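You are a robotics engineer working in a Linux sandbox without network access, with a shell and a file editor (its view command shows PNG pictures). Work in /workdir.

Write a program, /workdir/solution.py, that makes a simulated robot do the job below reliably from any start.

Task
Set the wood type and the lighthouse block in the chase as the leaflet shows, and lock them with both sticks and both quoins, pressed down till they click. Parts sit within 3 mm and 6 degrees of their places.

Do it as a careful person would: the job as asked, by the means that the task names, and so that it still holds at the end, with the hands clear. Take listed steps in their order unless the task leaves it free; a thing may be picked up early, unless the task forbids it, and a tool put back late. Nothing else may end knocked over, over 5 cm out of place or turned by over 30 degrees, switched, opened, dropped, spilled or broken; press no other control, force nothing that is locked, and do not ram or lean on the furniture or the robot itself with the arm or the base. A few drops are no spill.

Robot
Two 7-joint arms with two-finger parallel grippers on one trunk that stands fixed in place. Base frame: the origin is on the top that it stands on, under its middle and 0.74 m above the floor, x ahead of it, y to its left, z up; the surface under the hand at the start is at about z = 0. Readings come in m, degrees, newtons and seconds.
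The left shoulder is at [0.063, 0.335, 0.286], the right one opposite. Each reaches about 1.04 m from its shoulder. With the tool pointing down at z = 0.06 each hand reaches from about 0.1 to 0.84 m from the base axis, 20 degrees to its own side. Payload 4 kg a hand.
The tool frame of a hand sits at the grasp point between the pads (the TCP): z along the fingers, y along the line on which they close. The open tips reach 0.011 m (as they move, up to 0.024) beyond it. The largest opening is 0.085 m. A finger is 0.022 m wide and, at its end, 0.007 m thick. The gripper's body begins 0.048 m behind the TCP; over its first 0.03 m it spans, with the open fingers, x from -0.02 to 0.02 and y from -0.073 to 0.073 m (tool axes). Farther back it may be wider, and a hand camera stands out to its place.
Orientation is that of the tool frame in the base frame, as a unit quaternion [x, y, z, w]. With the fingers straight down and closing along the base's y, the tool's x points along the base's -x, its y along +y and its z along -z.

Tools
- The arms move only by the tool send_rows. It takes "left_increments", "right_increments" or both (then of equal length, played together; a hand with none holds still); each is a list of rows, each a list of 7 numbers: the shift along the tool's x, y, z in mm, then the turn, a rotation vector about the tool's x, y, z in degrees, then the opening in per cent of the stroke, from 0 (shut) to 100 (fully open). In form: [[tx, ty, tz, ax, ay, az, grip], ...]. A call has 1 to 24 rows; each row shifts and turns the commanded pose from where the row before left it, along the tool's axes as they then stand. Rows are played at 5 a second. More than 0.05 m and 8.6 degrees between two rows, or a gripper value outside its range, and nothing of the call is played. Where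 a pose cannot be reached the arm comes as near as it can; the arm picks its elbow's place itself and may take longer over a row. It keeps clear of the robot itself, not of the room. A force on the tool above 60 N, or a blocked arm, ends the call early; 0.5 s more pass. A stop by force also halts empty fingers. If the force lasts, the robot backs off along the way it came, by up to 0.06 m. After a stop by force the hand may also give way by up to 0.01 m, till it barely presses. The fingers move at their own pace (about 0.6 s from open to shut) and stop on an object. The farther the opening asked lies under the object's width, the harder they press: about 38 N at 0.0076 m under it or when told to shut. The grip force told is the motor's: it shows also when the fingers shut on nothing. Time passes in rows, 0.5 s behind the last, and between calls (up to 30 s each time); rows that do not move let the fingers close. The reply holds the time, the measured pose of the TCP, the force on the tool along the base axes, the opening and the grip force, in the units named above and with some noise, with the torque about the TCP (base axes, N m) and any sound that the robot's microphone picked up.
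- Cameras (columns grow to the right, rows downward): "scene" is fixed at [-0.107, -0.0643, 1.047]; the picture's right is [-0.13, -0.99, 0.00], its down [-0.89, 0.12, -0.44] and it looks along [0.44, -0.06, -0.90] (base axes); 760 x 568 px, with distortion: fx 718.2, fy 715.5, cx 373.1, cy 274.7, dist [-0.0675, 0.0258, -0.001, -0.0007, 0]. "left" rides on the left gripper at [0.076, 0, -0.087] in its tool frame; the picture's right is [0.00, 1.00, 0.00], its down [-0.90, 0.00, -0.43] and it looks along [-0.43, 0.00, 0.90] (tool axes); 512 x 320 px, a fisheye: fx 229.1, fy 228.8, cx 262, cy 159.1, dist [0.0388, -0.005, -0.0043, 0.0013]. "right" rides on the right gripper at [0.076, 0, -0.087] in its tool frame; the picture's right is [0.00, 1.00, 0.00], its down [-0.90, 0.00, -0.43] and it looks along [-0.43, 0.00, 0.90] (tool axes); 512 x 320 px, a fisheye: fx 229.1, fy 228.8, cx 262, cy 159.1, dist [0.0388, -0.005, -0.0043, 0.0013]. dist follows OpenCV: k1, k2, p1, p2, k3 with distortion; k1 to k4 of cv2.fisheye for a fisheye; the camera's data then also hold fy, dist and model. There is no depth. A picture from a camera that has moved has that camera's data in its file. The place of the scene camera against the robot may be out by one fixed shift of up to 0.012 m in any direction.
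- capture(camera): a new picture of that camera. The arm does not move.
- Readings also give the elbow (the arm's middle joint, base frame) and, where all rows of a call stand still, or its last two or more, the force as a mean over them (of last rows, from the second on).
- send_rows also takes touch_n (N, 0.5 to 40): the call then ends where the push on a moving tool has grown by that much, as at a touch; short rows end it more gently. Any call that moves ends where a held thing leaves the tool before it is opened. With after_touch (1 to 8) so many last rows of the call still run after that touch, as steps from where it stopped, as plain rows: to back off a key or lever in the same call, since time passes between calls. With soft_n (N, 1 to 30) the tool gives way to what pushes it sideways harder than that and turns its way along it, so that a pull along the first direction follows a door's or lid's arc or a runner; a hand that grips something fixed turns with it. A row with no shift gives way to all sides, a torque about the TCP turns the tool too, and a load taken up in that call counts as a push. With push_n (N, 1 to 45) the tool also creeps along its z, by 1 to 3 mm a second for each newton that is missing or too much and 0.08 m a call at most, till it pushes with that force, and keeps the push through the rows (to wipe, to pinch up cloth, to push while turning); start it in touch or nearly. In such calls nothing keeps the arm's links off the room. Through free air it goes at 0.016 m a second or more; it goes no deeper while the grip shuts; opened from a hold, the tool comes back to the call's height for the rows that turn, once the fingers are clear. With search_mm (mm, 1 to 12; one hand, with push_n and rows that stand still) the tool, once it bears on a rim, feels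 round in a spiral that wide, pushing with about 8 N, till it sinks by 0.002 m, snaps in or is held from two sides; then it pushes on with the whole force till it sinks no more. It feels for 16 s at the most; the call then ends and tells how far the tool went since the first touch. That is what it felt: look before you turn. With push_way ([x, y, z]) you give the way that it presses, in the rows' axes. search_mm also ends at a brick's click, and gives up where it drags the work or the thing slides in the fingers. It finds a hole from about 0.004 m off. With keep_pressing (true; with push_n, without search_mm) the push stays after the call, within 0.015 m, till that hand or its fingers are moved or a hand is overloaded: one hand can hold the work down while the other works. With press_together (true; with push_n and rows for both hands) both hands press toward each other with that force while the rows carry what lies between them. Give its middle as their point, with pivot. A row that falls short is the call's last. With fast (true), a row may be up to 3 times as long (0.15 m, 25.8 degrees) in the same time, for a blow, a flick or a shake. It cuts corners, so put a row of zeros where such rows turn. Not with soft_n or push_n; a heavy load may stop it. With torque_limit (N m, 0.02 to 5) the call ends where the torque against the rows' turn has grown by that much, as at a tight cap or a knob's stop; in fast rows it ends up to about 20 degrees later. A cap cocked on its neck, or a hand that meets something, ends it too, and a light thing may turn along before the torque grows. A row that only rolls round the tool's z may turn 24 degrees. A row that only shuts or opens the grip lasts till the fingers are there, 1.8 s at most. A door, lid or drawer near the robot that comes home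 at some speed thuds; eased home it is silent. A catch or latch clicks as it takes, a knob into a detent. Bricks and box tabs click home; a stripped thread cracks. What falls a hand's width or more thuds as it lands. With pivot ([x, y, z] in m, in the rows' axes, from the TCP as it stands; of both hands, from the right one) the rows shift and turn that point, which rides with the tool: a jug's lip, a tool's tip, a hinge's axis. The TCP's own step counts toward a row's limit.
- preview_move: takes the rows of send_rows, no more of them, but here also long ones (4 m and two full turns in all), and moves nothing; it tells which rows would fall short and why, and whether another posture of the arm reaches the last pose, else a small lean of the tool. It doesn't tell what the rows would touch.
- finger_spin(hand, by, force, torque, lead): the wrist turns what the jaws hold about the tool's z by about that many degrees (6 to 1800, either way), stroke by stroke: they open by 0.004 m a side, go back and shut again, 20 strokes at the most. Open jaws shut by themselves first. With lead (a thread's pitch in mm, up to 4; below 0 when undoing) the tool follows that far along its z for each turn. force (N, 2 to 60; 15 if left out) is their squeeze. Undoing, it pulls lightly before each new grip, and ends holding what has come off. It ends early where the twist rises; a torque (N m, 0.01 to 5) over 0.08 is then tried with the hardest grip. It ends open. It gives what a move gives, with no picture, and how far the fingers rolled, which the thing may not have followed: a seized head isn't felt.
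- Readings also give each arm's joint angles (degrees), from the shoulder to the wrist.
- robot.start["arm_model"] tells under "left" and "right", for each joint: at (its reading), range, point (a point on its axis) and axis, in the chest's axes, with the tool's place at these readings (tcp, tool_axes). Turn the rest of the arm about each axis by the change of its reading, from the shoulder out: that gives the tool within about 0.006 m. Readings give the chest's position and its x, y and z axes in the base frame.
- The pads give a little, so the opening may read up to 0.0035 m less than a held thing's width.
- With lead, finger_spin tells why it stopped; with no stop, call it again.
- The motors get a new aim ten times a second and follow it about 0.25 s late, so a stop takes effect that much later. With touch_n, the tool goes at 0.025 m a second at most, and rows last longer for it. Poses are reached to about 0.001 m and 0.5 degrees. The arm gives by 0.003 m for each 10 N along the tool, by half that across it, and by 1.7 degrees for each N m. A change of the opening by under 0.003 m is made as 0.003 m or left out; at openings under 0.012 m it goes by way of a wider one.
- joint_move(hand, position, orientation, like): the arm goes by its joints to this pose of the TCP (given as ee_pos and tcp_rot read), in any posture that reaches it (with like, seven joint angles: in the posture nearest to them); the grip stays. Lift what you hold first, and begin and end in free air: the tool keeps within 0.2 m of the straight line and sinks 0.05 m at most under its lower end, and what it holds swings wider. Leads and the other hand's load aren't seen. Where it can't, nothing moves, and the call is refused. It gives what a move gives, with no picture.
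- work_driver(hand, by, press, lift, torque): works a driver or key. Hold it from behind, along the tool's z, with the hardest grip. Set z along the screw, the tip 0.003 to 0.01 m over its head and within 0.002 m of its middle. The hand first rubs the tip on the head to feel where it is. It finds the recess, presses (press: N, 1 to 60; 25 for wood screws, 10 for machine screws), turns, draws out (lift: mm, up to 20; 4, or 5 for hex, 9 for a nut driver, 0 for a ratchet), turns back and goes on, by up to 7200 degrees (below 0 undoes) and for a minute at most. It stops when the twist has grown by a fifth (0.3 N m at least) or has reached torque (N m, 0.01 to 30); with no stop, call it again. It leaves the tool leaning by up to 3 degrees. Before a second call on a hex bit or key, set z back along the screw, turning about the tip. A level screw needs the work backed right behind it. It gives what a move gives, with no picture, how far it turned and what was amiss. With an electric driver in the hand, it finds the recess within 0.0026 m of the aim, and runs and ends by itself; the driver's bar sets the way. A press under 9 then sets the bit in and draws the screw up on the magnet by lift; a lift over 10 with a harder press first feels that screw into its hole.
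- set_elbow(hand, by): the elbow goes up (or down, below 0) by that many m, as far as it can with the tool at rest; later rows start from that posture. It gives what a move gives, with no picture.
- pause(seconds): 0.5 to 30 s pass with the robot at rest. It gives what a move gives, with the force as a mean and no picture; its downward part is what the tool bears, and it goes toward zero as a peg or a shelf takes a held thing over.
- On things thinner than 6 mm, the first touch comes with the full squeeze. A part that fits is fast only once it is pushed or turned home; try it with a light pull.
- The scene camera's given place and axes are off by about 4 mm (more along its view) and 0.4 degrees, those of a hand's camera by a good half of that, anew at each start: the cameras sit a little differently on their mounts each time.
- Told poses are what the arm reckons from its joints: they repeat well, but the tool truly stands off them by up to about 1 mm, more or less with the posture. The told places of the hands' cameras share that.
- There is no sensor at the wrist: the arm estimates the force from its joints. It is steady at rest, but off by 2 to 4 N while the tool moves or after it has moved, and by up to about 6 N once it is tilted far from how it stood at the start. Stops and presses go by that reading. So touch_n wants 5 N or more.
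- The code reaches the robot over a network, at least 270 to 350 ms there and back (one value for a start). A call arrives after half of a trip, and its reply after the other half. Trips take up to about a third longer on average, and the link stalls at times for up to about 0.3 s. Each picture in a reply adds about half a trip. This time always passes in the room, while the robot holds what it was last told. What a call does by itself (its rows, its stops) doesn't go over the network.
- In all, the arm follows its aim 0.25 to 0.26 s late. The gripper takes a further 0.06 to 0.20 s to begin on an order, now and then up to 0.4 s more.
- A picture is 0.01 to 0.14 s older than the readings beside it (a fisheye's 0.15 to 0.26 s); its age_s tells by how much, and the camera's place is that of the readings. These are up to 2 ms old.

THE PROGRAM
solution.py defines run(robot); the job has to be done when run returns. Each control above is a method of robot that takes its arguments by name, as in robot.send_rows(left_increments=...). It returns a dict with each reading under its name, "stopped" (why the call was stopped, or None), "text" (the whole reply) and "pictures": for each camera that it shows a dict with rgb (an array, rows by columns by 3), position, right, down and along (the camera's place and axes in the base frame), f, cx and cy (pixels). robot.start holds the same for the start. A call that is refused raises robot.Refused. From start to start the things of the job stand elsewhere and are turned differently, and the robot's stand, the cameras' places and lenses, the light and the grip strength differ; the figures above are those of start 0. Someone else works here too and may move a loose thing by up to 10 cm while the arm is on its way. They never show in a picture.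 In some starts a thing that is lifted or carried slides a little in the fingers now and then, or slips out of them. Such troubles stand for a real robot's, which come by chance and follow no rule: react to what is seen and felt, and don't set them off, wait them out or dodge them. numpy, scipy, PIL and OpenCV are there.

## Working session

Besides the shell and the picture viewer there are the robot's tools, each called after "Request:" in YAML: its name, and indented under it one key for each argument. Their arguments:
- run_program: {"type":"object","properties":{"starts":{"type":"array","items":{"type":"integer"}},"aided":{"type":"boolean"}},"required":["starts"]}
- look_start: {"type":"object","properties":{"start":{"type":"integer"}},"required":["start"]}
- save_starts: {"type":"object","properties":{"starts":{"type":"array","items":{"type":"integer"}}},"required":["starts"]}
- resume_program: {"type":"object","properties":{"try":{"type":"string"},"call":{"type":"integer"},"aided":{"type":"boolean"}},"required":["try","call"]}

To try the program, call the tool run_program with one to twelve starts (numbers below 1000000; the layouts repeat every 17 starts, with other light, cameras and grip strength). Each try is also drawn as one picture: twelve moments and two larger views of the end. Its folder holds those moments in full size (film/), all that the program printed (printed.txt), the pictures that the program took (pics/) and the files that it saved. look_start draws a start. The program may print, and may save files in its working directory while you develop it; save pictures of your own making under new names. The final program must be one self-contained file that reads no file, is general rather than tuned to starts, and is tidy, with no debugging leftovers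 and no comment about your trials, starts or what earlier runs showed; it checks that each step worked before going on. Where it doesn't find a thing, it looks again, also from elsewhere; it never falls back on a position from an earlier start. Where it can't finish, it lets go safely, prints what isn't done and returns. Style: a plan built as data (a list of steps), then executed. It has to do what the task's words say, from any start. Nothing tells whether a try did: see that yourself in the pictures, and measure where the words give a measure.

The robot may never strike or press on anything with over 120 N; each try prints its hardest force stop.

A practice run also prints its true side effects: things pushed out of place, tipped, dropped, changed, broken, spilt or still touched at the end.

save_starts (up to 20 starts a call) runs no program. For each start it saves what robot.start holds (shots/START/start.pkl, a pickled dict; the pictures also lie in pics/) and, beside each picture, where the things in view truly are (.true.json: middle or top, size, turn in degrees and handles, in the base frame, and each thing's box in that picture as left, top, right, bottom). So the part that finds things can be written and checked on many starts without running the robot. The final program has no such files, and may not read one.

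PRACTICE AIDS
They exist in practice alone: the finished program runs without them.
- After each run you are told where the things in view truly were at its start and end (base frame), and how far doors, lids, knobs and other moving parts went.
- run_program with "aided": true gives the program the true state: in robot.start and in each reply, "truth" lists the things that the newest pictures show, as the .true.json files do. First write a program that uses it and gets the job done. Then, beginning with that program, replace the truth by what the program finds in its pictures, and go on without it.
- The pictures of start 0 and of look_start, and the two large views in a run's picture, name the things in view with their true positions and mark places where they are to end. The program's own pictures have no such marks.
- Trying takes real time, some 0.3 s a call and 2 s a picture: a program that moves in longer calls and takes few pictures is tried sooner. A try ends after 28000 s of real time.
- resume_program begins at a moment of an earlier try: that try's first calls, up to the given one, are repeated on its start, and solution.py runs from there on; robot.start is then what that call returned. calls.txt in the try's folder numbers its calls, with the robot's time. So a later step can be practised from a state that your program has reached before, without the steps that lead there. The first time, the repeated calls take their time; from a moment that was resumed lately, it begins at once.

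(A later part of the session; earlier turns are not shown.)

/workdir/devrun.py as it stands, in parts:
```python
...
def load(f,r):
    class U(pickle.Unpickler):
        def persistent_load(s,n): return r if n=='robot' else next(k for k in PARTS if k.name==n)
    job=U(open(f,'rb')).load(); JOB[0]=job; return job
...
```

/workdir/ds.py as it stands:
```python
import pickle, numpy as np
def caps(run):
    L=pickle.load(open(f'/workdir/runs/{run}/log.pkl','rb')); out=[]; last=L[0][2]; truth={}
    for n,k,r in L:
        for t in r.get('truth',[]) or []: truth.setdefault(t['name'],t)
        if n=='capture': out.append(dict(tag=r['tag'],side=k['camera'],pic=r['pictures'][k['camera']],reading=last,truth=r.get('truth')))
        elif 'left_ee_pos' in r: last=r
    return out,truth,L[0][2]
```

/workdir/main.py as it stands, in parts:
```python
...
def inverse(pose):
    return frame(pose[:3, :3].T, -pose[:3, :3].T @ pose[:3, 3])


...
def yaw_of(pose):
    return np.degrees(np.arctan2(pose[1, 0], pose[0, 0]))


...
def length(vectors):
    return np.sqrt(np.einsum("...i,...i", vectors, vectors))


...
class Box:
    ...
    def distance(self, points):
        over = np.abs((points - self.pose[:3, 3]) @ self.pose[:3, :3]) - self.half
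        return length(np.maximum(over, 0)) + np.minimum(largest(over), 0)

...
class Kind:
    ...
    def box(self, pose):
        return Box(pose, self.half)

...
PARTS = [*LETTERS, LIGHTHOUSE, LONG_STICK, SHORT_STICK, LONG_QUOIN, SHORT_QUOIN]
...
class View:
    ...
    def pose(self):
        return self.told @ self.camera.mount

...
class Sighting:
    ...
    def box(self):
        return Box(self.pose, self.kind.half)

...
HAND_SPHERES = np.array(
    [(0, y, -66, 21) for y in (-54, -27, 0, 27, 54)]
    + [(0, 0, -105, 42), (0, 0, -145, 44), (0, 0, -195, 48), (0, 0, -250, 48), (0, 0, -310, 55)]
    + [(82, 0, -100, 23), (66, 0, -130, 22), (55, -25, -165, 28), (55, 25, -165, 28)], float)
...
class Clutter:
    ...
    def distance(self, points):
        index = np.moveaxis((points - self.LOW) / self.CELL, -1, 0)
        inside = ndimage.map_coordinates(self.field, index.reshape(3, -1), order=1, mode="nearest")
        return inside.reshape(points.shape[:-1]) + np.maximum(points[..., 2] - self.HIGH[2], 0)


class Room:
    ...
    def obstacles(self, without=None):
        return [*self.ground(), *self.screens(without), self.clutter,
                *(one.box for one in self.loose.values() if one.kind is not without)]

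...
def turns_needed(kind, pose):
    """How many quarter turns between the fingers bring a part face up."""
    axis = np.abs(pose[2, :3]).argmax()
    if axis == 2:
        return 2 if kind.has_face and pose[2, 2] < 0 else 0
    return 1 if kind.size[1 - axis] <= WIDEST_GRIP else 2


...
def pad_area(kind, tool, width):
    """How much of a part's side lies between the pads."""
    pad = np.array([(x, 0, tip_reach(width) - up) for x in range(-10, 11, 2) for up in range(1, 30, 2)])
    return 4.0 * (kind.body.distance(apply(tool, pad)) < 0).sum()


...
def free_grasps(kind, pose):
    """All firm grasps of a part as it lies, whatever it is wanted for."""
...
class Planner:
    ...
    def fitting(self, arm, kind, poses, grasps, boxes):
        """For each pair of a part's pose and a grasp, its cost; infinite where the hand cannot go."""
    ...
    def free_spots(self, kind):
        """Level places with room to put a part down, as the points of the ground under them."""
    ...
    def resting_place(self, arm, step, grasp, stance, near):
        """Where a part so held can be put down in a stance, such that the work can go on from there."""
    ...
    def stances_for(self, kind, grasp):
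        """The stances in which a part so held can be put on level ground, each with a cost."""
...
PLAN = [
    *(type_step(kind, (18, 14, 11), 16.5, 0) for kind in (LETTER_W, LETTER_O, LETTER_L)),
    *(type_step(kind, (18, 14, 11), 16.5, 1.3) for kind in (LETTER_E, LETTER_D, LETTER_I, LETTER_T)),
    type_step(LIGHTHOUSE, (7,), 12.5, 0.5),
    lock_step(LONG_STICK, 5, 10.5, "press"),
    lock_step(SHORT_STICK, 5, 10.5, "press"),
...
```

```bash
cd /workdir && cat src/c_w_find.py; cat rec.py lg.py pic.py tr.py slip.py hand.py last.sh ed.py; ls runs; df -h . | tail -1
```

```text
# ---------------------------------------------------------------------------------------------
# Finding things
# ---------------------------------------------------------------------------------------------

CERTAIN, LIKELY, DOUBTFUL = 0.42, 0.3, 0.15
LEAFLET_SLOPE = 62.0


@dataclass(eq=False)
class Sighting:
    kind: Kind
    pose: np.ndarray
    score: float = 1.0

    @property
    def box(self):
        return Box(self.pose, self.kind.half)

    @property
    def centre(self):
        return self.pose[:3, 3]

    def overlaps(self, other):
        return other.box.distance(apply(self.pose, self.kind.skin[::5] * 0.7)).min() < -2


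def best_first(sightings):
    return sorted(sightings, key=lambda one: -one.score)


class Plan:
    """The pictures' colours laid on a level plane over a part of the table, to search them."""

    def __init__(self, views, low, high, height, pitch, hiding=()):
        self.height, self.pitch = height, pitch
        x, y = np.meshgrid(*(np.arange(a, b, pitch) for a, b in zip(low, high)))
        self.points = points = np.dstack([x, y, np.full(x.shape, height)])
        self.seen = np.full(x.shape, 1e-5, np.float32)
        sums = {name: np.zeros_like(self.seen) for name in views[0].colours}
        for view in views:
            steep = unit(view.pose[:3, 3] - points)[..., 2]
            near = steep > 0.5
            weight = steep[near] ** 10 * view.sees(points[near], hiding)
            pixels = view.project(points[near])
            self.seen[near] += weight
            for name, total in sums.items():
                total[near] += weight * view.sample(view.colours[name], pixels)
        self.colours = {name: total / self.seen for name, total in sums.items()}
        self.toward = unit(views[0].pose[:3, 3] - points.mean(axis=(0, 1))) if len(views) == 1 else Z

    def blurred(self, values, width):
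        return cv2.GaussianBlur(values.astype(np.float32), (0, 0), width / self.pitch)

    @cached_property
    def spectra(self):
        return {name: fft.rfft2(values) for name, values in self.colours.items()}

    def agreement(self, kind, poses):
        """For each of the poses, shifted to each cell, how well the colours agree with the thing."""
        toward = self.toward @ poses[:, :3, :3]
        skin, inked, halo = kind.skin[::3], kind.inked[::3], kind.halo[::2]
        far = 500 * toward[:, None]
        area = np.maximum(toward @ kind.normals[::3].T, 0) * ~kind.solids[0].blocks(far, skin)
        facing = np.einsum("nkj,aj->kan", kind.edges.faces, toward)
        rim = np.where(kind.edges.inked, np.minimum(*facing), np.maximum(*facing)) > 0.12
        marks = [(kind.colour, skin, area * ~inked, 1.0), ("edge", kind.edges.points, rim, 1.0),
                 ("ink", skin, area * inked, 1.0) if kind.figure
                 else (kind.colour, halo, ~kind.body.blocks(far, halo - far), -1.0)]
        total, (rows, columns) = 0, self.seen.shape
        for name, points, weights, sign in marks:
            which, point = np.nonzero(weights)
            placed = np.einsum("nij,nj->ni", poses[which, :3, :3], points[point]) + poses[which, :3, 3]
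            flat = placed[:, :2] - (placed[:, 2:] - self.height) * self.toward[:2] / self.toward[2]
            x, y = np.round(flat / self.pitch).astype(int).T
            stencils = np.zeros((len(poses), rows, columns), np.float32)
            shares = sign * weights[which, point] / (weights.sum(axis=1)[which] + 4)
            np.add.at(stencils, (which, -y % rows, -x % columns), shares.astype(np.float32))
            total = total + fft.rfft2(stencils) * self.spectra[name]
        return fft.irfft2(total, (rows, columns))

    def guesses(self, kind, stance, count=1, base=5.0, near=None):
        """The likeliest poses of a thing that rests in a given stance, each with a rough score."""
        rest = shift(z=base + kind.height(stance) / 2) @ stance
        repeats = any((stance @ flip)[2, :3] @ stance[2, :3] > 0.99 for flip in kind.symmetries[1:])
        step = np.degrees(2.2 * self.pitch / np.linalg.norm(apply(stance, kind.corners)[0, :2]))
        poses = np.array([turn(Z, yaw) @ rest for yaw in np.arange(0, 180 if repeats else 360, min(step, 12))])
        scores = self.agreement(kind, poses)
        best, found = scores.max(axis=0), []
        if near is not None:
            best[np.linalg.norm(self.points - near, axis=2) > kind.half.max() + 5] = -1
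        for _ in range(count):
            peak = np.unravel_index(best.argmax(), best.shape)
            pose = shift(*self.points[peak][:2]) @ poses[scores[:, peak[0], peak[1]].argmax()]
            found.append(Sighting(kind, pose, best[peak]))
            best[np.linalg.norm(self.points - self.points[peak], axis=2) < 8 * kind.grain ** 2] = -1
        return found


@dataclass
class Evidence:
    """Pictures, the boxes that may hide a thing in them, and those that it may rest on."""
    views: list
    hiding: list = field(default_factory=list)
    ground: list = None

    def views_of(self, pose, count=3):
        """The pictures that show most of the space round a pose from near by."""
        points = pose[:3, 3] + corners((-15, -15, 0), (15, 15, 8))
        merits = [view.sees(points).mean() ** 2 / np.linalg.norm(view.pose[:3, 3] - pose[:3, 3]) ** 3
                  for view in self.views]
        return [self.views[k] for k in np.argsort(merits)[::-1][:count] if merits[k] >= 0.04 * max(merits)]

    def likeness(self, kind, pose, views):
        """How well the pictures agree with a thing at this pose, from 0 to 1."""
        skin, halo = apply(pose, kind.skin), apply(pose, kind.halo)
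        normals = kind.normals @ pose[:3, :3].T
        solids = [Box(pose @ solid.pose, solid.half) for solid in kind.solids]
        shown, asked = np.array([0.0, 4.0 if kind.figure else 8.0]), np.array([1.0, 8.0])
        spilt, round_it = np.zeros(6), np.full(6, 4.0)
        for view in views:
            eye = view.pose[:3, 3]
            area = np.maximum((normals * unit(eye - skin)).sum(axis=1) - 0.15, 0)
            area *= view.sees(skin, [*self.hiding, *solids]) * (250 / np.linalg.norm(eye - pose[:3, 3])) ** 2
            pixels = view.project(skin)
            for k, (colour, share) in enumerate(((kind.colour, ~kind.inked), ("ink", kind.inked))):
                shown[k] += view.sample(view.colours[colour], pixels[share]) @ area[share]
                asked[k] += area[share].sum()
            if not kind.figure:
                beside = ~Box(pose, kind.half + 2.5 * kind.grain).blocks(eye, 2 * halo - eye)
                beside &= view.sees(halo, self.hiding)
                spilt += (beside * view.sample(view.colours[kind.colour], view.project(halo))) @ kind.halo_sides
                round_it += beside @ kind.halo_sides
        support, count = edge_support(kind.edges, pose, views, [*self.hiding, *solids])
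        self.detail = np.r_[shown / asked, 1 - (spilt / round_it).max(), support]
        in_view = np.max([view.sees(apply(pose, kind.corners)) for view in views], axis=0).mean()
        return (0.5 + in_view / 2) * support * count / (count + 10) * np.prod((shown / asked) ** (2, 1)) * (1 - (spilt / round_it).max())

    def plausibility(self, kind, pose):
        """Less than 1 for a thing that would float, be sunk in the ground or lean on nothing."""
        if self.ground is None:
            return 1.0
        points = apply(pose, np.r_[kind.corners, kind.edges.points, kind.skin[::4]])
        table, step = points[:, 2].min(), min(box.distance(points).min() for box in self.ground)
        lean = ramp(lean_of(pose), 0.3, 1.5) * (0.04 if max(table, step) < 3.5 else 0.2)
        height = min(table, step)
        return max(np.exp(-(height / 6) ** 2), 0.5 * (height > 0)) * (1 - lean)

    def sight(self, kind, pose, sigma=FREE, reaches=(6, 4, 2, 2), count=3, axes=np.eye(3)):
        """Fit a thing to the pictures, starting from a guess."""
        views = self.views_of(pose, count)
        pose = fit(kind.edges, pose, views, sigma, reaches, self.hiding, kind.solids, axes)
        return Sighting(kind, pose, self.likeness(kind, pose, views) * self.plausibility(kind, pose))

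    def resting(self, kind, pose):
        """Sightings of a thing that lies level near this pose, on the table or on a ground box."""
        ray = self.views_of(pose)[0].pose[:3, 3] - pose[:3, 3]
        bases = {0, *(round(box.top) for box in self.ground if box.distance(pose[:3, 3]) < 35)}
        level = levelled(pose)
        return [self.sight(kind, moved(level, ray / ray[2] * (base + kind.height(level) / 2 - pose[2, 3])), LEVEL)
                for base in bases]

    def polish(self, sighting):
        """Try level, tilted and shifted variants of a sighting, as a part may lean on something."""
        kind = sighting.kind
        for _ in range(4):
            pose = sighting.pose
            ray = unit(self.views_of(pose)[0].pose[:3, 3] - pose[:3, 3])
            trials = [moved(pose, side * 5 * ray) for side in (-1, 0, 1)]
            for axis in np.argsort(np.abs(pose[2, :3]))[:2]:
                angle = min(24, np.degrees(7 / np.delete(kind.half, axis).max()))
                trials += [pose @ turn(np.eye(3)[axis], side * angle) for side in (-1, 1)]
            tries = [sighting, *self.resting(kind, pose)]
            if kind.taper:
                trials.append(pose @ turn(X, 180))
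                tries += self.resting(kind, trials[-1])
            best = best_first(tries + [self.sight(kind, trial) for trial in trials])[0]
            settled, sighting = best.score < 1.04 * sighting.score, best
            if settled:
                break
        return sighting

    def spots(self, low, high):
        """Places where something of the parts' colours stands out from the ground, and its colour."""
        plan = Plan(self.views, low, high, 12.0, 3.0, self.hiding)
        edge = plan.colours["edge"].copy()
        for box in self.ground:
            edge[np.abs(Box(box.pose, box.half + 50 * Z).distance(plan.points)) < 6] = 0
        near = {name: plan.blurred(plan.colours[name], 8) for name in ("wood", "brown", "red")}
        interest = plan.blurred(edge * ramp(sum(near.values()), 0.1, 0.4), 10)
        peaks = (interest == cv2.dilate(interest, np.ones((7, 7)))) & (interest > 0.07)
        return [(plan.points[peak] + 5 * Z,
                 [name for name in near if near[name][peak] > (0.25 if name == "wood" else 0.15)])
                for peak in sorted(zip(*np.nonzero(peaks)), key=lambda peak: -interest[peak])]

    def explain(self, spot, kinds, thorough):
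        """Sightings of these kinds at a spot, best first: as they mostly lie, or in any stance."""
        guesses = []
        for view in self.views_of(shift(*spot), 2 if thorough else 1):
            plans = {}
            for kind in kinds:
                span = 48 if kind.half.max() < 30 else 96 if kind.half.max() < 50 else 180
                if span not in plans:
                    plans[span] = Plan([view], spot[:2] - span, spot[:2] + span, 20.0, 2 + span // 120, self.hiding)
                leaning = [turn(axis, 28 * side) for axis in (X, Y) for side in (-1, 1)] * (kind in LETTERS)
                for stance in kind.stances + leaning if thorough else kind.stances[:1 if kind.figure else 2]:
                    guesses += plans[span].guesses(kind, stance, near=spot)
        guesses = best_first(guesses)
        chosen = [one for colour in ("wood", "brown", "red")
                  for one in [one for one in guesses if one.kind.colour == colour][:14 if thorough else 8]]
        tries = best_first(
            best_first(self.resting(one.kind, one.pose) + [self.sight(one.kind, one.pose)])[0] for one in chosen)
        return best_first(self.polish(one) for one in tries[:4 if thorough else 2]
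                          if one.score > max(0.04, 0.6 * tries[0].score))

    def find_parts(self, kinds, low, high, found=()):
        """Search a part of the table for those of the kinds that are not among the found ones."""
        spots, found, pending = self.spots(low, high), list(found), []

        def accept(sightings, least):
            for one in best_first(sightings):
                if one.score > least and not any(one.kind is other.kind or one.overlaps(other) for other in found):
                    found.append(one)

        for thorough in (False, True):
            for spot, colours in spots:
                missing = [kind for kind in kinds
                           if kind.colour in colours and all(one.kind is not kind for one in found)]
                if missing and all(one.box.distance(spot) > 10 for one in found):
                    sightings = self.explain(spot, missing, thorough)
                    pending += sightings
                    accept(sightings, CERTAIN)
            accept(pending, DOUBTFUL if thorough else LIKELY)
        return found

    def find_flat(self, kind, plan, count):
        """The best sightings of a large thing that lies flat on the table."""
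        tries = [self.sight(kind, guess.pose @ flip, LEVEL, (7, 6, 5, 4, 3))
                 for guess in plan.guesses(kind, np.eye(4), count, base=0)
                 for flip in (np.eye(4), turn(Z, 180))]
        return best_first(tries)

    def find_leaflet(self, plan):
        """The leaflet on its easel, found by the paper's foot and fitted to its outline."""
        foot = Kind("foot of the leaflet", (420, 30, 2), "ink")
        foot.halo = foot.halo[foot.halo[:, 1] > -14]
        sheet = Kind("leaflet", (420, 300, 1), "ink")
        outline = ring_lines(rectangle(-210, -150, 210, 150), 0)
        sheet.edges = line_edges([(a, b, Z, Z) for a, b, _, _ in outline], 8)
        rising = shift(0, -12, -1) @ turn(X, LEAFLET_SLOPE) @ shift(y=150)
        tries = [self.sight(sheet, guess.pose @ turn(Z, 180) @ rising, (5, 15, 0.1, 0.1, 0.1, 10), (9, 6, 4, 3), 4)
                 for guess in plan.guesses(foot, np.eye(4), 12, base=0)]
        return max(tries, key=lambda one: one.score)
import pickle, time, numpy as np
class Rec:
    """records every call of the robot"""
    def __init__(s,robot): s._r=robot; s.start=robot.start; s.Refused=robot.Refused; s.log=[('start',{},dict(robot.start))]; s.tagger=lambda:None
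    def __getattr__(s,n):
        f=getattr(s._r,n)
        def g(**k):
            t=time.time(); r=f(**k); d=dict(r); d['tag']=s.tagger(); d['real']=time.time()-t; s.log.append((n,k,d)); return r
        return g
    def save(s,n='log.pkl'): pickle.dump(s.log,open(n,'wb'))
class Replay:
    """plays a log back"""
    class Refused(Exception): pass
    def __init__(s,f,upto=10**9): s.L=pickle.load(open(f,'rb')); s.start=s.L[0][2]; s.i=0; s.upto=upto
    def __getattr__(s,n):
        def g(**k):
            s.i+=1
            if s.i>min(s.upto,len(s.L)-1): raise EOFError('end of log')
            assert s.L[s.i][0]==n,(s.i,n,s.L[s.i][0]); return s.L[s.i][2]
        return g
"""python lg.py RUN first last: calls in the program's chase frame"""
import sys,pickle,glob,re
from main import *
np.set_printoptions(precision=1,suppress=True,linewidth=200,floatmode='fixed')
run='/workdir/rp' if sys.argv[1]=='rp' else sorted(glob.glob('/workdir/runs/*%s*'%sys.argv[1]))[-1]; L=pickle.load(open(run+'/log.pkl','rb')); B=L[0][1].get('base',0)
def rp(r,h): return frame(Rotation.from_quat(r[h+'_tcp_rot']).as_matrix(),np.array(r[h+'_ee_pos'])*1000)
K={k.name:k for k in PARTS}
for i in range(int(sys.argv[2]),min(len(L)+B,int(sys.argv[3])+1)):
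    n,k,r=L[i-B]; t=r['tag']; c=t['chase'] if t and t['chase'] is not None and len(sys.argv)<5 else np.eye(4)
    if n=='capture': print(i,'capture'); continue
    h='left' if 'left_increments' in k or k.get('hand')=='left' else 'right'
    T=inverse(c)@rp(r,h); w=r[h+'_grip_width']*1000; rows=k.get(h+'_increments',[]); s=''
    if t and h in t['held']:
        nme,g=t['held'][h]; s='part %s'%((T@g)[:3,3]-(K[nme].place[:3,3] if len(sys.argv)<5 else 0))
    print(i,h[0],len(rows),'tip',apply(T,(0,0,tip_reach(w))),s,'y%.0f'%yaw_of(T),'zx',T[:2,2]*57.3,'w%.1f'%w,'F',c[:3,:3].T@r[h+'_wrist_force'],
      ' '.join('%s=%s'%(a[:5],b) for a,b in k.items() if 'incr' not in a and a not in('position','orientation','like')),(r['stopped'] or '')[:17],*[l for l in r['text'].split('\n') if re.search('sound|click|heard',l)])
"""python pic.py RUN cols scale idx...: montage of logged captures -> v/a.png (idx are call numbers of trace.txt)"""
import sys,pickle,glob,cv2,os
from mont import mont
run=sorted(glob.glob('/workdir/runs/*%s*'%sys.argv[1]))[-1]; L=pickle.load(open(run+'/log.pkl','rb')); B=L[0][1].get('base',0); ims=[]
for i in map(int,sys.argv[4:]):
    while L[i-B][0]!='capture': i+=1
    im=next(iter(L[i-B][2]['pictures'].values()))['rgb'][...,::-1].copy(); cv2.putText(im,str(i),(3,14),0,.5,(0,255,255),1); ims.append(im)
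mont(ims,'/workdir/v/a.png',int(sys.argv[2]),float(sys.argv[3]))
"""python tr.py RUN pattern idx..: truth in the program's chase frame, relative to place"""
import sys,pickle,glob,re
from main import *
from dv import TN
np.set_printoptions(precision=1,suppress=True,linewidth=200,floatmode='fixed')
run=sorted(glob.glob('/workdir/runs/*%s*'%sys.argv[1]))[-1]; L=pickle.load(open(run+'/log.pkl','rb')); B=L[0][1].get('base',0); K={v:k for k,v in TN.items()}
for i in map(int,sys.argv[3:]):
    r=L[i-B][2]; c=r['tag']['chase']; o=[]
    for q in r.get('truth') or []:
        if re.search(sys.argv[2],q['name']) and q['name'] in K:
            k=K[q['name']]; o.append('%s %s y%.0f t%d h%d-%d'%(k.name[7] if k in LETTERS else k.name,apply(inverse(c),np.array(q['centre'])*1000)-k.place[:3,3],(q['yaw']-yaw_of(c)+45)%90-45,q['tilt'],*np.round(np.array(q['foot_top_z'])*1000)))
    print(i,' | '.join(o))
"""python slip.py RUN [all]: believed held pose against the truth (aided runs); prints changes"""
import sys,pickle,glob
from main import *
from dv import TN,rpose
np.set_printoptions(precision=1,suppress=True,linewidth=200,floatmode='fixed')
run=sorted(glob.glob('/workdir/runs/*%s*'%sys.argv[1]))[-1]; L=pickle.load(open(run+'/log.pkl','rb')); B=L[0][1].get('base',0); K={k.name:k for k in PARTS}; last=None
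for i,(n,k,r) in enumerate(L):
    if n!='send_rows' or not r['tag'] or not r['tag']['held']: last=None if n=='send_rows' else last; continue
    for h,(nm,g) in r['tag']['held'].items():
        k=K[nm]; T=rpose(r,h); P=T@g; q=[q for q in r.get('truth') or [] if q['name']==TN[k]]
        if not q: continue
        q=q[0]; loc=apply(inverse(T),np.array(q['centre'])*1000); ext=1000*np.diff(q['foot_top_z'])[0]-k.height(P)
        cur=np.r_[loc,ext,g[:3,3]]
        if last is None or np.abs(cur-last).max()>1.7 or len(sys.argv)>2:
            print(i+B,nm,'true-believed',loc-g[:3,3],'extent %.1f'%ext,'tilt',q['tilt'],'tz %.2f'%T[2,2],'z%.0f'%T[2,3],'F%.0f'%np.linalg.norm(r[h+'_wrist_force'])); last=cur
"""python hand.py RUN idx..: in-hand pictures with the believed grip drawn (before check)"""
import sys,pickle,glob
from main import *
from dv import draw,rpose
from mont import mont
import rec
run=sorted(glob.glob('/workdir/runs/*%s*'%sys.argv[1]))[-1]; L=pickle.load(open(run+'/log.pkl','rb')); B=L[0][1].get('base',0); K={k.name:k for k in PARTS}
class U(pickle.Unpickler):
    def persistent_load(s,n): return K.get(n)
job=U(open(sorted(glob.glob(run+'/state_*.pkl'))[-1],'rb')).load(); cams={a.side:a.camera for a in job.arms}
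def view(i):
    h=L[i-B][1]['camera']; v=View(L[i-B][2]['pictures'][h],cams[h]); v.raw=L[i-B][2]['pictures'][h]['rgb']; v.hide_gripper(L[i-B-1][2][h+'_grip_width']*1000); v.side=h; return v
if __name__=='__main__':
    ims=[]
    for i in map(int,sys.argv[2:]):
        while L[i-B][0]!='capture': i+=1
        v=view(i); n,g=L[i-B][2]['tag']['held'][v.side]; k=K[n]; T=v.tool@g
        print(i,n,'%.2f'%(e:=Evidence([v])).likeness(k,T,[v]),e.detail.round(2))
        ims.append(draw(v,[(k.edges,T,[Box(T@k.body.pose,k.body.half)])],3,(T[:3,3],75),True))
    mont(ims,'v/a.png',4,.9)
R=$(ls -d /workdir/runs/* | tail -1); [ -n "$1" ] && R=$(ls -d /workdir/runs/*start$1 | tail -1); echo $R; cut -c1-170 $R/trace.txt
def sub(f,a,b):
    f='/workdir/src/'+f+'.py'; s=open(f).read(); assert a in s,(f,a[:50]); open(f,'w').write(s.replace(a,b,1))
def span(f,a,b,new):
    f='/workdir/src/'+f+'.py'; s=open(f).read(); i=s.index(a); j=s.index(b,i+1) if b else len(s); open(f,'w').write(s[:i]+new+s[j:])
002_start0
003_start0
004_start0
005_start0
005_start5
005_start7
006_start18
006_start20
006_start21
006_start26
006_start29
006_start32
006_start33
007_start1
008_start0
009_start0
010_start0
011_start0
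/dev/vda        252G  2.1G   80G   3% /
```

```bash
cd /workdir && bash last.sh; ls runs/011_start0 runs/011_start0/film; cat solution.py; cat dv.py | head -40
```

```text
/workdir/runs/011_start0
457-462 inspect lq 0.62 [ 296. -322.   16.] lean 0 turns 1
462-467 pick right w 22.1/22.0 tz -0.97
467-468 put_down SETBACK
long quoin: the right arm was stopped: stopped in row 9 (right hand): the held thing left the tool; the commanded pose is now the measured one
470-474 inspect lq 0.70 [ 304. -325.   16.] lean 0 turns 1
474-482 pick left w 56.0/56.0 tz -0.86
482-483 set_aside SETBACK
482-483 put_down SETBACK
long quoin: the left arm was stopped: stopped in row 4 (left hand): the held thing left the tool; the commanded pose is now the measured one
485-492 inspect lq 0.68 [ 295. -330.   21.] lean 0 turns 2
492-497 pick right w 14.1/14.0 tz -0.71
   grip 0.24 [ 5.7  0.  -0.7] [ 0.  10.2  0. ]
  felt [-0. -0. -1.] 3.0 -5.8
497-501 put_down SETBACK
long quoin: something is in the way of the right hand
457-503 do lq False t=258
503-507 set_aside 
runs/011_start0:
calls.txt
film
film.png
log.pkl
pics
printed.txt
solution.py
state_457.pkl
trace.txt

runs/011_start0/film:
00_1008s.png
01_1008s.png
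02_1063s.png
03_1063s.png
04_1119s.png
05_1119s.png
06_1181s.png
07_1181s.png
08_1244s.png
09_1244s.png
10_1272s.png
11_1272s.png
import sys; sys.path.insert(0,'/workdir')
import devrun, main, numpy as np
from main import *
def prep(job):
    job.views=[]
    for a,t,r in zip(job.arms,([.85,.47,-2.47],[1.52,.6,-3.58]),([-.15,.08,.06],[-.16,-.04,-.02])): a.camera.mount=twisted(np.r_[t,r])
def run(robot):
    main.ATTEMPTS=3
    devrun.resume(robot,'/workdir/runs/010_start0/state_457.pkl')
from main import *
from ds import caps
import glob
np.set_printoptions(precision=2,suppress=True,linewidth=170)
RUNS=[r[14:] for r in sorted(glob.glob('/workdir/runs/00[56]*'))]
def rpose(r,h): return frame(Rotation.from_quat(r[h+'_tcp_rot']).as_matrix(),np.array(r[h+'_ee_pos'])*1000)
def loadrun(run):
    c,t,s=caps(run); cams={h:Camera(rpose(s,h),s['pictures'][h]) for h in('left','right')}; V=[]
    for x in c:
        if x['side']=='scene': continue
        v=View(x['pic'],cams[x['side']]); v.hide_gripper(x['reading'][x['side']+'_grip_width']*1000); v.tag=x['tag']; v.side=x['side']; v.raw=x['pic']['rgb']; v.truth={q['name']:q for q in x['truth'] or []}; V.append(v)
    return V,t,cams
def tpose(t): return shift(*np.array(t['centre'])*1000)@turn(Z,t['yaw'])
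def draw(v,items,sc=3,crop=None,mask=False):
    im=cv2.resize(v.raw[...,::-1],None,fx=sc,fy=sc,interpolation=cv2.INTER_CUBIC).copy()
    if mask:
        m=cv2.resize(v.free,None,fx=sc,fy=sc,interpolation=0); im[m==0]=im[m==0]//2+np.array([0,0,70],np.uint8)
    for e,T,bx in items:
        f=match(e,T,v,2,bx)
        for p,w,m in zip(v.project(f.points),f.weight,f.misfit):
            cv2.circle(im,tuple(((p+.5)*sc*16-8).round().astype(int)),14,(0,255,0) if w>.4 and abs(m)<.9 else (255,0,255),-1,cv2.LINE_AA,4)
    if crop is not None:
        c,r=crop; c=(v.project(np.array(c))*sc).astype(int); r=int(r*sc); im=cv2.copyMakeBorder(im,r*3,r*3,r*3,r*3,0); c=np.clip(c,-2*r,np.array(im.shape[1::-1])-4*r)+3*r; im=im[c[1]-r:c[1]+r,c[0]-r:c[0]+r]
    return im
import pickle,os
_C={}
def calrun(run):
    V,t,cams=loadrun(run); f='/workdir/v/cal_%s.pkl'%run
    if os.path.exists(f): m=pickle.load(open(f,'rb'))
    else:
        m={}
        for h in cams:
            vs=[v for v in V if v.side==h and v.tag=='chase']
            if vs: m['chase']=calibrate(cams[h],CHASE_EDGES,moved(tpose(t['iron chase']),(0,0,-10)),vs,CHASE_WALLS); m[h]=cams[h].mount
        pickle.dump(m,open(f,'wb'))
    for h in cams:
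        if h in m: cams[h].mount=m[h]
        cams[h].balance([v for v in V if v.side==h and v.tag=='survey'])
    return V,t,cams,m['chase']
def rect(v,T,hx,hy,res=10,im=None):
```

View /workdir/start0/pics/000_scene.png

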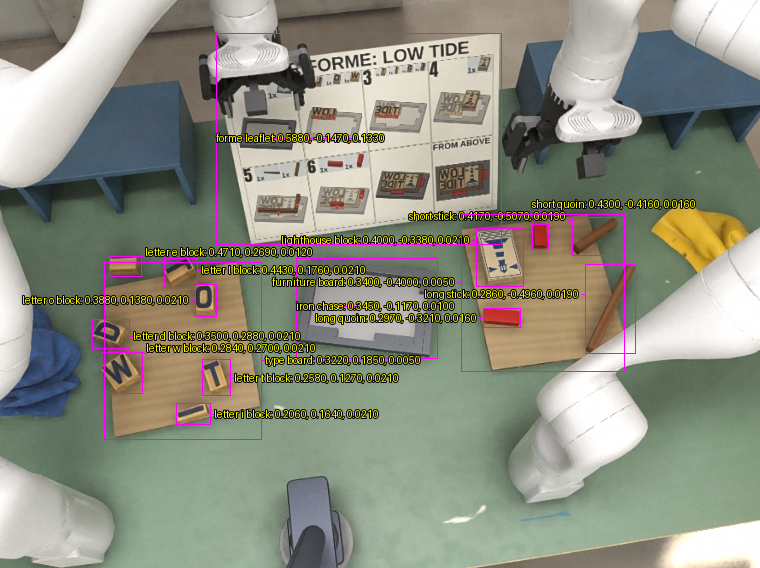

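```bash
cd /workdir && python lg.py 011 462 470 b; python lg.py 011 478 485 b; python - <<'E'
import pickle
L=pickle.load(open('/workdir/runs/011_start0/log.pkl','rb'));B=457
for i in (466,467,468,481,482,483):
    r=L[i-B][2]; print(i,r['text'][:700].replace('\n',' | '))
    print([ (q['name'],q['centre'],q['yaw'],q['tilt'],q['foot_top_z']) for q in r['truth'] if 'long quoin' in q['name']])
E
```

```text
462 capture
463 r 8 tip [ 299.6 -307.7   70.0]  y76 zx [ -3.5 -14.5] w36.0 F [ 1.7 -0.8  0.6]  
464 capture
465 r 12 tip [ 296.7 -321.6   16.8]  y76 zx [ -3.7 -14.4] w36.0 F [0.8 0.9 1.0] touch=10 
466 r 1 tip [ 296.6 -321.9   16.0]  y76 zx [ -3.7 -14.4] w22.1 F [1.0 0.9 1.2]  
467 r 4 tip [ 296.3 -322.0   61.7] part [ 296.3 -322.1   61.7] y76 zx [ -3.6 -14.5] w22.1 F [ 0.5 -0.3 -0.8]  
468 r 15 tip [ 317.1 -337.1   60.7] part [ 317.0 -337.1   60.7] y22 zx [-13.1  -5.9] w0.0 F [ 1.5 -0.3 -1.2]  stopped in row 9 
469 r 3 tip [ 317.1 -337.1   60.6] part [ 317.0 -337.1   60.6] y22 zx [-13.1  -5.9] w0.0 F [ 1.4 -0.1 -0.8]  
470 r 6 tip [ 317.0 -337.3   71.7]  y22 zx [-13.1  -5.9] w0.0 F [ 0.7 -0.1 -1.4]  
478 l 12 tip [ 282.9 -303.3   65.5]  y133 zx [ 19.8 -20.9] w70.4 F [0.1 0.9 1.0]  
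479 capture
480 l 12 tip [ 302.6 -324.3   18.3]  y133 zx [ 19.8 -20.9] w70.4 F [0.8 0.5 2.6] touch=10 
481 l 1 tip [ 303.9 -325.5   15.4]  y133 zx [ 19.6 -20.9] w56.0 F [0.8 0.6 2.5]  
482 l 4 tip [ 303.5 -324.8   60.2] part [ 303.3 -324.6   60.8] y133 zx [ 19.8 -20.9] w56.0 F [0.9 0.5 1.4]  
483 l 4 tip [ 298.2 -349.1   77.1] part [ 296.5 -347.4   81.5] y133 zx [ 19.5 -20.8] w0.0 F [2.0 0.5 1.3]  stopped in row 4 
484 l 3 tip [ 298.1 -349.0   77.2] part [ 296.5 -347.2   81.6] y133 zx [ 19.6 -20.7] w0.0 F [2.1 0.0 1.7]  
485 l 5 tip [ 297.9 -348.6   87.3]  y133 zx [ 19.6 -20.7] w0.0 F [ 0.9 -1.2  0.6]  
466 t: 1152.2 | left_ee_pos: [0.2911, 0.4709, 0.2993] | left_tcp_rot: [-0.705, 0.71, -0.001, -0.002] | left_wrist_force: [1.8, -0.7, 1.0] | left_mean force: [1.94, -0.87, 1.02] | left_torque: [-0.04, 0.43, 0.01] | left_grip_width: 0.0128 | left_finger_force: 0.0 | left_joint angles: [8.0, -5.9, 36.2, 112.6, 3.6, 72.3, 117.4] | left_elbow: [0.0217, 0.3419, 0.7051] | right_ee_pos: [0.2982, -0.3158, 0.0392] | right_tcp_rot: [0.781, 0.61, -0.104, 0.08] | right_wrist_force: [1.0, 0.9, 1.2] | right_mean force: [0.88, 0.94, 1.11] | right_torque: [-0.35, 0.19, 0.0] | right_grip_width: 0.0221 | right_finger_force: 38.2 | right_joint angles: [29.5, 31.1, 13.2, 138.8, 18.1, 19.8, 40.8] | right_elbow: [0.2531, -0.227, 0.645] | right joints allo
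[('long quoin', [0.297, -0.321, 0.016], -104.0, 90, [0.009, 0.023])]
467 t: 1153.8 | left_ee_pos: [0.2911, 0.4709, 0.2993] | left_tcp_rot: [-0.705, 0.71, 0.0, -0.002] | left_wrist_force: [1.9, -0.8, 1.0] | left_torque: [-0.02, 0.46, 0.01] | left_grip_width: 0.0128 | left_finger_force: 0.1 | left_joint angles: [8.0, -5.8, 36.2, 112.6, 3.6, 72.3, 117.4] | left_elbow: [0.0217, 0.3419, 0.7051] | right_ee_pos: [0.2978, -0.3159, 0.0849] | right_tcp_rot: [0.781, 0.61, -0.103, 0.081] | right_wrist_force: [0.5, -0.3, -0.8] | right_torque: [-0.19, 0.21, -0.05] | right_grip_width: 0.0221 | right_finger_force: 37.9 | right_joint angles: [28.4, 22.0, 11.3, 136.7, 16.9, 30.9, 43.1] | right_elbow: [0.2021, -0.2589, 0.6749] | right joints allow a turn about the tool's z of: [340.0, -210.0] | chest position: [0.0, 
[('long quoin', [0.296, -0.321, 0.062], -104.0, 90, [0.055, 0.069])]
468 t: 1156.3 | left_ee_pos: [0.291, 0.471, 0.2993] | left_tcp_rot: [-0.705, 0.71, -0.001, -0.002] | left_wrist_force: [1.9, -0.8, 1.0] | left_torque: [-0.03, 0.44, 0.01] | left_grip_width: 0.0128 | left_finger_force: 0.1 | left_joint angles: [8.0, -5.9, 36.2, 112.6, 3.5, 72.3, 117.5] | left_elbow: [0.0217, 0.3419, 0.7051] | right_ee_pos: [0.3226, -0.3346, 0.084] | right_tcp_rot: [0.973, 0.192, -0.123, 0.029] | right_wrist_force: [1.5, -0.3, -1.2] | right_torque: [-0.34, 0.3, -0.07] | right_grip_width: 0.0 | right_finger_force: 30.8 | right_joint angles: [18.2, 27.1, 18.1, 126.2, -3.7, 41.4, 24.4] | right_elbow: [0.2449, -0.275, 0.66] | right joints allow a turn about the tool's z of: [280.0, -240.0] | chest position: [0.0, -0.0, 
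[('long quoin', [0.304, -0.325, 0.016], -137.0, 90, [0.009, 0.023])]
481 t: 1195.9 | left_ee_pos: [0.2972, -0.3183, 0.0324] | left_tcp_rot: [0.385, 0.886, -0.103, 0.238] | left_wrist_force: [0.8, 0.6, 2.5] | left_mean force: [0.87, 0.59, 2.55] | left_torque: [-0.1, 0.29, 0.19] | left_grip_width: 0.056 | left_finger_force: 37.9 | left_joint angles: [64.2, 56.5, -21.6, 83.3, 70.4, 32.3, 95.8] | left_elbow: [0.217, 0.018, 0.5201] | right_ee_pos: [0.2905, -0.4705, 0.2999] | right_tcp_rot: [0.708, 0.706, 0.0, 0.001] | right_wrist_force: [1.6, 0.5, -0.3] | right_mean force: [1.64, 0.51, -0.29] | right_torque: [-0.26, 0.29, -0.12] | right_grip_width: 0.0 | right_finger_force: 30.4 | right_joint angles: [-8.0, -5.1, 21.6, 112.5, 2.0, 72.1, 118.8] | right_elbow: [0.025, -0.3309, 0.705] | left joints allow a t
[('long quoin', [0.304, -0.325, 0.016], -137.0, 90, [0.009, 0.023])]
482 t: 1197.5 | left_ee_pos: [0.2967, -0.3176, 0.0772] | left_tcp_rot: [0.384, 0.886, -0.102, 0.239] | left_wrist_force: [0.9, 0.5, 1.4] | left_torque: [-0.12, 0.25, 0.12] | left_grip_width: 0.056 | left_finger_force: 37.6 | left_joint angles: [62.2, 52.8, -25.5, 82.6, 65.8, 36.7, 101.8] | left_elbow: [0.2211, 0.038, 0.5431] | right_ee_pos: [0.2905, -0.4705, 0.2999] | right_tcp_rot: [0.708, 0.706, 0.0, 0.001] | right_wrist_force: [1.6, 0.6, -0.2] | right_torque: [-0.29, 0.29, -0.13] | right_grip_width: 0.0 | right_finger_force: 30.3 | right_joint angles: [-8.0, -5.1, 21.6, 112.5, 2.0, 72.1, 118.8] | right_elbow: [0.025, -0.3309, 0.705] | left joints allow a turn about the tool's z of: [80.0, -360.0] | chest position: [0.0, -0.0, 0
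[('long quoin', [0.303, -0.324, 0.061], -137.0, 90, [0.054, 0.068])]
483 t: 1199.1 | left_ee_pos: [0.29, -0.3404, 0.0979] | left_tcp_rot: [0.386, 0.886, -0.102, 0.237] | left_wrist_force: [2.0, 0.5, 1.3] | left_torque: [-0.1, 0.44, -0.1] | left_grip_width: 0.0 | left_finger_force: 8.3 | left_joint angles: [62.8, 53.6, -28.3, 76.6, 62.2, 41.6, 107.1] | left_elbow: [0.219, 0.0331, 0.538] | right_ee_pos: [0.2905, -0.4705, 0.2999] | right_tcp_rot: [0.708, 0.706, 0.0, 0.001] | right_wrist_force: [1.6, 0.4, -0.3] | right_torque: [-0.25, 0.28, -0.13] | right_grip_width: 0.0 | right_finger_force: 31.1 | right_joint angles: [-8.0, -5.1, 21.6, 112.5, 2.0, 72.1, 118.8] | right_elbow: [0.025, -0.3309, 0.705] | left joints allow a turn about the tool's z of: [70.0, -350.0] | chest position: [0.0, -0.0, 0.2858] | 
[('long quoin', [0.295, -0.329, 0.02], -139.0, 180, [0.009, 0.031])]
```

```bash
cd /workdir && cat > st.py <<'E'
import sys,pickle,time
from main import *
np.set_printoptions(precision=1,suppress=True,linewidth=200)
K={k.name:k for k in PARTS}
class U(pickle.Unpickler):
    def persistent_load(s,n): return K.get(n)
def load(f): return U(open(f,'rb')).load()
E
python - <<'E'
from st import *
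job=load('/workdir/runs/011_start0/state_457.pkl'); P=job.planner; room=job.room
print('chase',room.chase[:3,3],yaw_of(room.chase))
for k,v in room.loose.items(): print(k.name,v.centre,v.pose[:3,:3].round(2).tolist(),v.score)
step=PLAN[10]; kind=step.kind; pose=room.loose[kind].pose
grasps=[g for g in free_grasps(kind,pose) if (kind.box(inverse(g.tool)).distance(HAND_SPHERES[:, :3]) > HAND_SPHERES[:, 3] + 4).all()]
print(len(grasps))
options=[]
for arm in job.arms:
    costs=P.fitting(arm,kind,[pose]*len(grasps),grasps,room.obstacles(kind))
    for cost,g in zip(costs+length(pose[:3,3]-arm.shoulder)/400,grasps):
        if np.isfinite(cost):
            options+=[(cost+g.cost+more,arm,g,st) for more,st in P.stances_for(kind,g)]
options.sort(key=lambda o:o[0]); tried=set()
for c,arm,g,st in options:
    post=(arm.side,*(st@g.tool)[2,:3].round(1),turns_needed(kind,st))
    if post in tried: continue
    tried.add(post); t=time.time()
    r=P.resting_place(arm,step,g,st,pose[:3,3])
    print('%.1f'%c,arm.side,'w',g.width,'area',pad_area(kind,g.tool,g.width),'tz %.2f -> %.2f'%((pose@g.tool)[2,2],(st@g.tool)[2,2]),'turns',turns_needed(kind,st),None if r is None else r[:3,3],'%.1fs'%(time.time()-t))
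    if len(tried)>14: break
sp,er=P.free_spots(kind); print(len(sp),sp[:40].tolist())
E
```

```text
chase [ 344.9 -117.5   -0. ] -105.28465125123502
short quoin [ 430.1 -417.    16. ] [[-0.98, -0.0, 0.19], [0.19, -0.0, 0.98], [-0.0, 1.0, 0.0]] 0.5502875401563269
long quoin [ 296.2 -321.4   16. ] [[0.24, 0.0, 0.97], [0.97, 0.0, -0.24], [-0.0, 1.0, -0.0]] 0.5297869408251771
1048
4.7 right w 56.0 area 148.0 tz -0.87 -> -0.50 turns 0 [ 370. -360.   20.] 0.1s
5.9 right w 56.0 area 108.0 tz -0.71 -> -0.71 turns 0 [ 350. -340.   20.] 0.1s
13.5 right w 22.0 area 160.0 tz -0.97 -> -0.97 turns 1 [ 330. -340.   16.] 0.1s
13.5 right w 22.0 area 160.0 tz -0.97 -> -0.97 turns 1 [ 330. -340.   16.] 0.1s
13.7 right w 22.0 area 176.0 tz -0.87 -> -0.87 turns 1 [ 310. -340.   16.] 0.1s
13.8 left w 56.0 area 220.0 tz -1.00 -> -1.00 turns 1 [ 310. -340.   16.] 0.1s
14.3 right w 22.0 area 144.0 tz -0.71 -> -0.71 turns 1 [ 290. -340.   16.] 0.1s
14.5 left w 22.0 area 160.0 tz -0.97 -> -0.97 turns 1 [ 290. -340.   16.] 0.1s
14.5 left w 22.0 area 160.0 tz -0.97 -> -0.97 turns 1 [ 290. -340.   16.] 0.1s
14.6 right w 22.0 area 176.0 tz -0.87 -> -0.50 turns 1 [ 370. -340.   37.] 0.1s
14.7 left w 22.0 area 176.0 tz -0.87 -> -0.87 turns 1 [ 310. -420.   16.] 0.1s
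14.7 left w 22.0 area 176.0 tz -0.87 -> -0.87 turns 1 [ 270. -340.   16.] 0.1s
14.7 right w 22.0 area 176.0 tz -0.87 -> -0.87 turns 1 [ 310. -340.   16.] 0.1s
14.8 right w 22.0 area 144.0 tz -0.71 -> -0.71 turns 1 [ 330. -340.   37.] 0.1s
15.3 left w 22.0 area 144.0 tz -0.71 -> -0.71 turns 1 [ 310. -340.   16.] 0.1s
159 [[250.0, -460.0, 9.00099772512312], [270.0, -460.0, 9.00099772512312], [290.0, -460.0, 9.00099772512312], [310.0, -460.0, 9.00099772512312], [330.0, -460.0, 9.00099772512312], [350.0, -460.0, 9.00099772512312], [250.0, -440.0, 9.00099772512312], [270.0, -440.0, 9.00099772512312], [290.0, -440.0, 9.00099772512312], [310.0, -440.0, 9.00099772512312], [330.0, -440.0, 9.00099772512312], [350.0, -440.0, 9.00099772512312], [250.0, -420.0, 9.00099772512312], [270.0, -420.0, 9.00099772512312], [290.0, -420.0, 9.00099772512312], [310.0, -420.0, 9.00099772512312], [330.0, -420.0, 9.00099772512312], [350.0, -420.0, 9.00099772512312], [250.0, -400.0, 9.00099772512312], [270.0, -400.0, 9.00099772512312], [290.0, -400.0, 9.00099772512312], [310.0, -400.0, 9.00099772512312], [330.0, -400.0, 9.00099772512312], [350.0, -400.0, 9.00099772512312], [250.0, -380.0, 9.00099772512312], [270.0, -380.0, 9.00099772512312], [290.0, -380.0, 9.00099772512312], [310.0, -380.0, 9.00099772512312], [330.0, -380.0, 9.00099772512312], [350.0, -380.0, 9.00099772512312], [250.0, -360.0, 9.00099772512312], [270.0, -360.0, 9.00099772512312], [290.0, -360.0, 9.00099772512312], [310.0, -360.0, 9.00099772512312], [330.0, -360.0, 9.00099772512312], [350.0, -360.0, 9.00099772512312], [370.0, -360.0, 9.00099772512312], [250.0, -340.0, 9.00099772512312], [270.0, -340.0, 9.00099772512312], [290.0, -340.0, 9.00099772512312]]
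```

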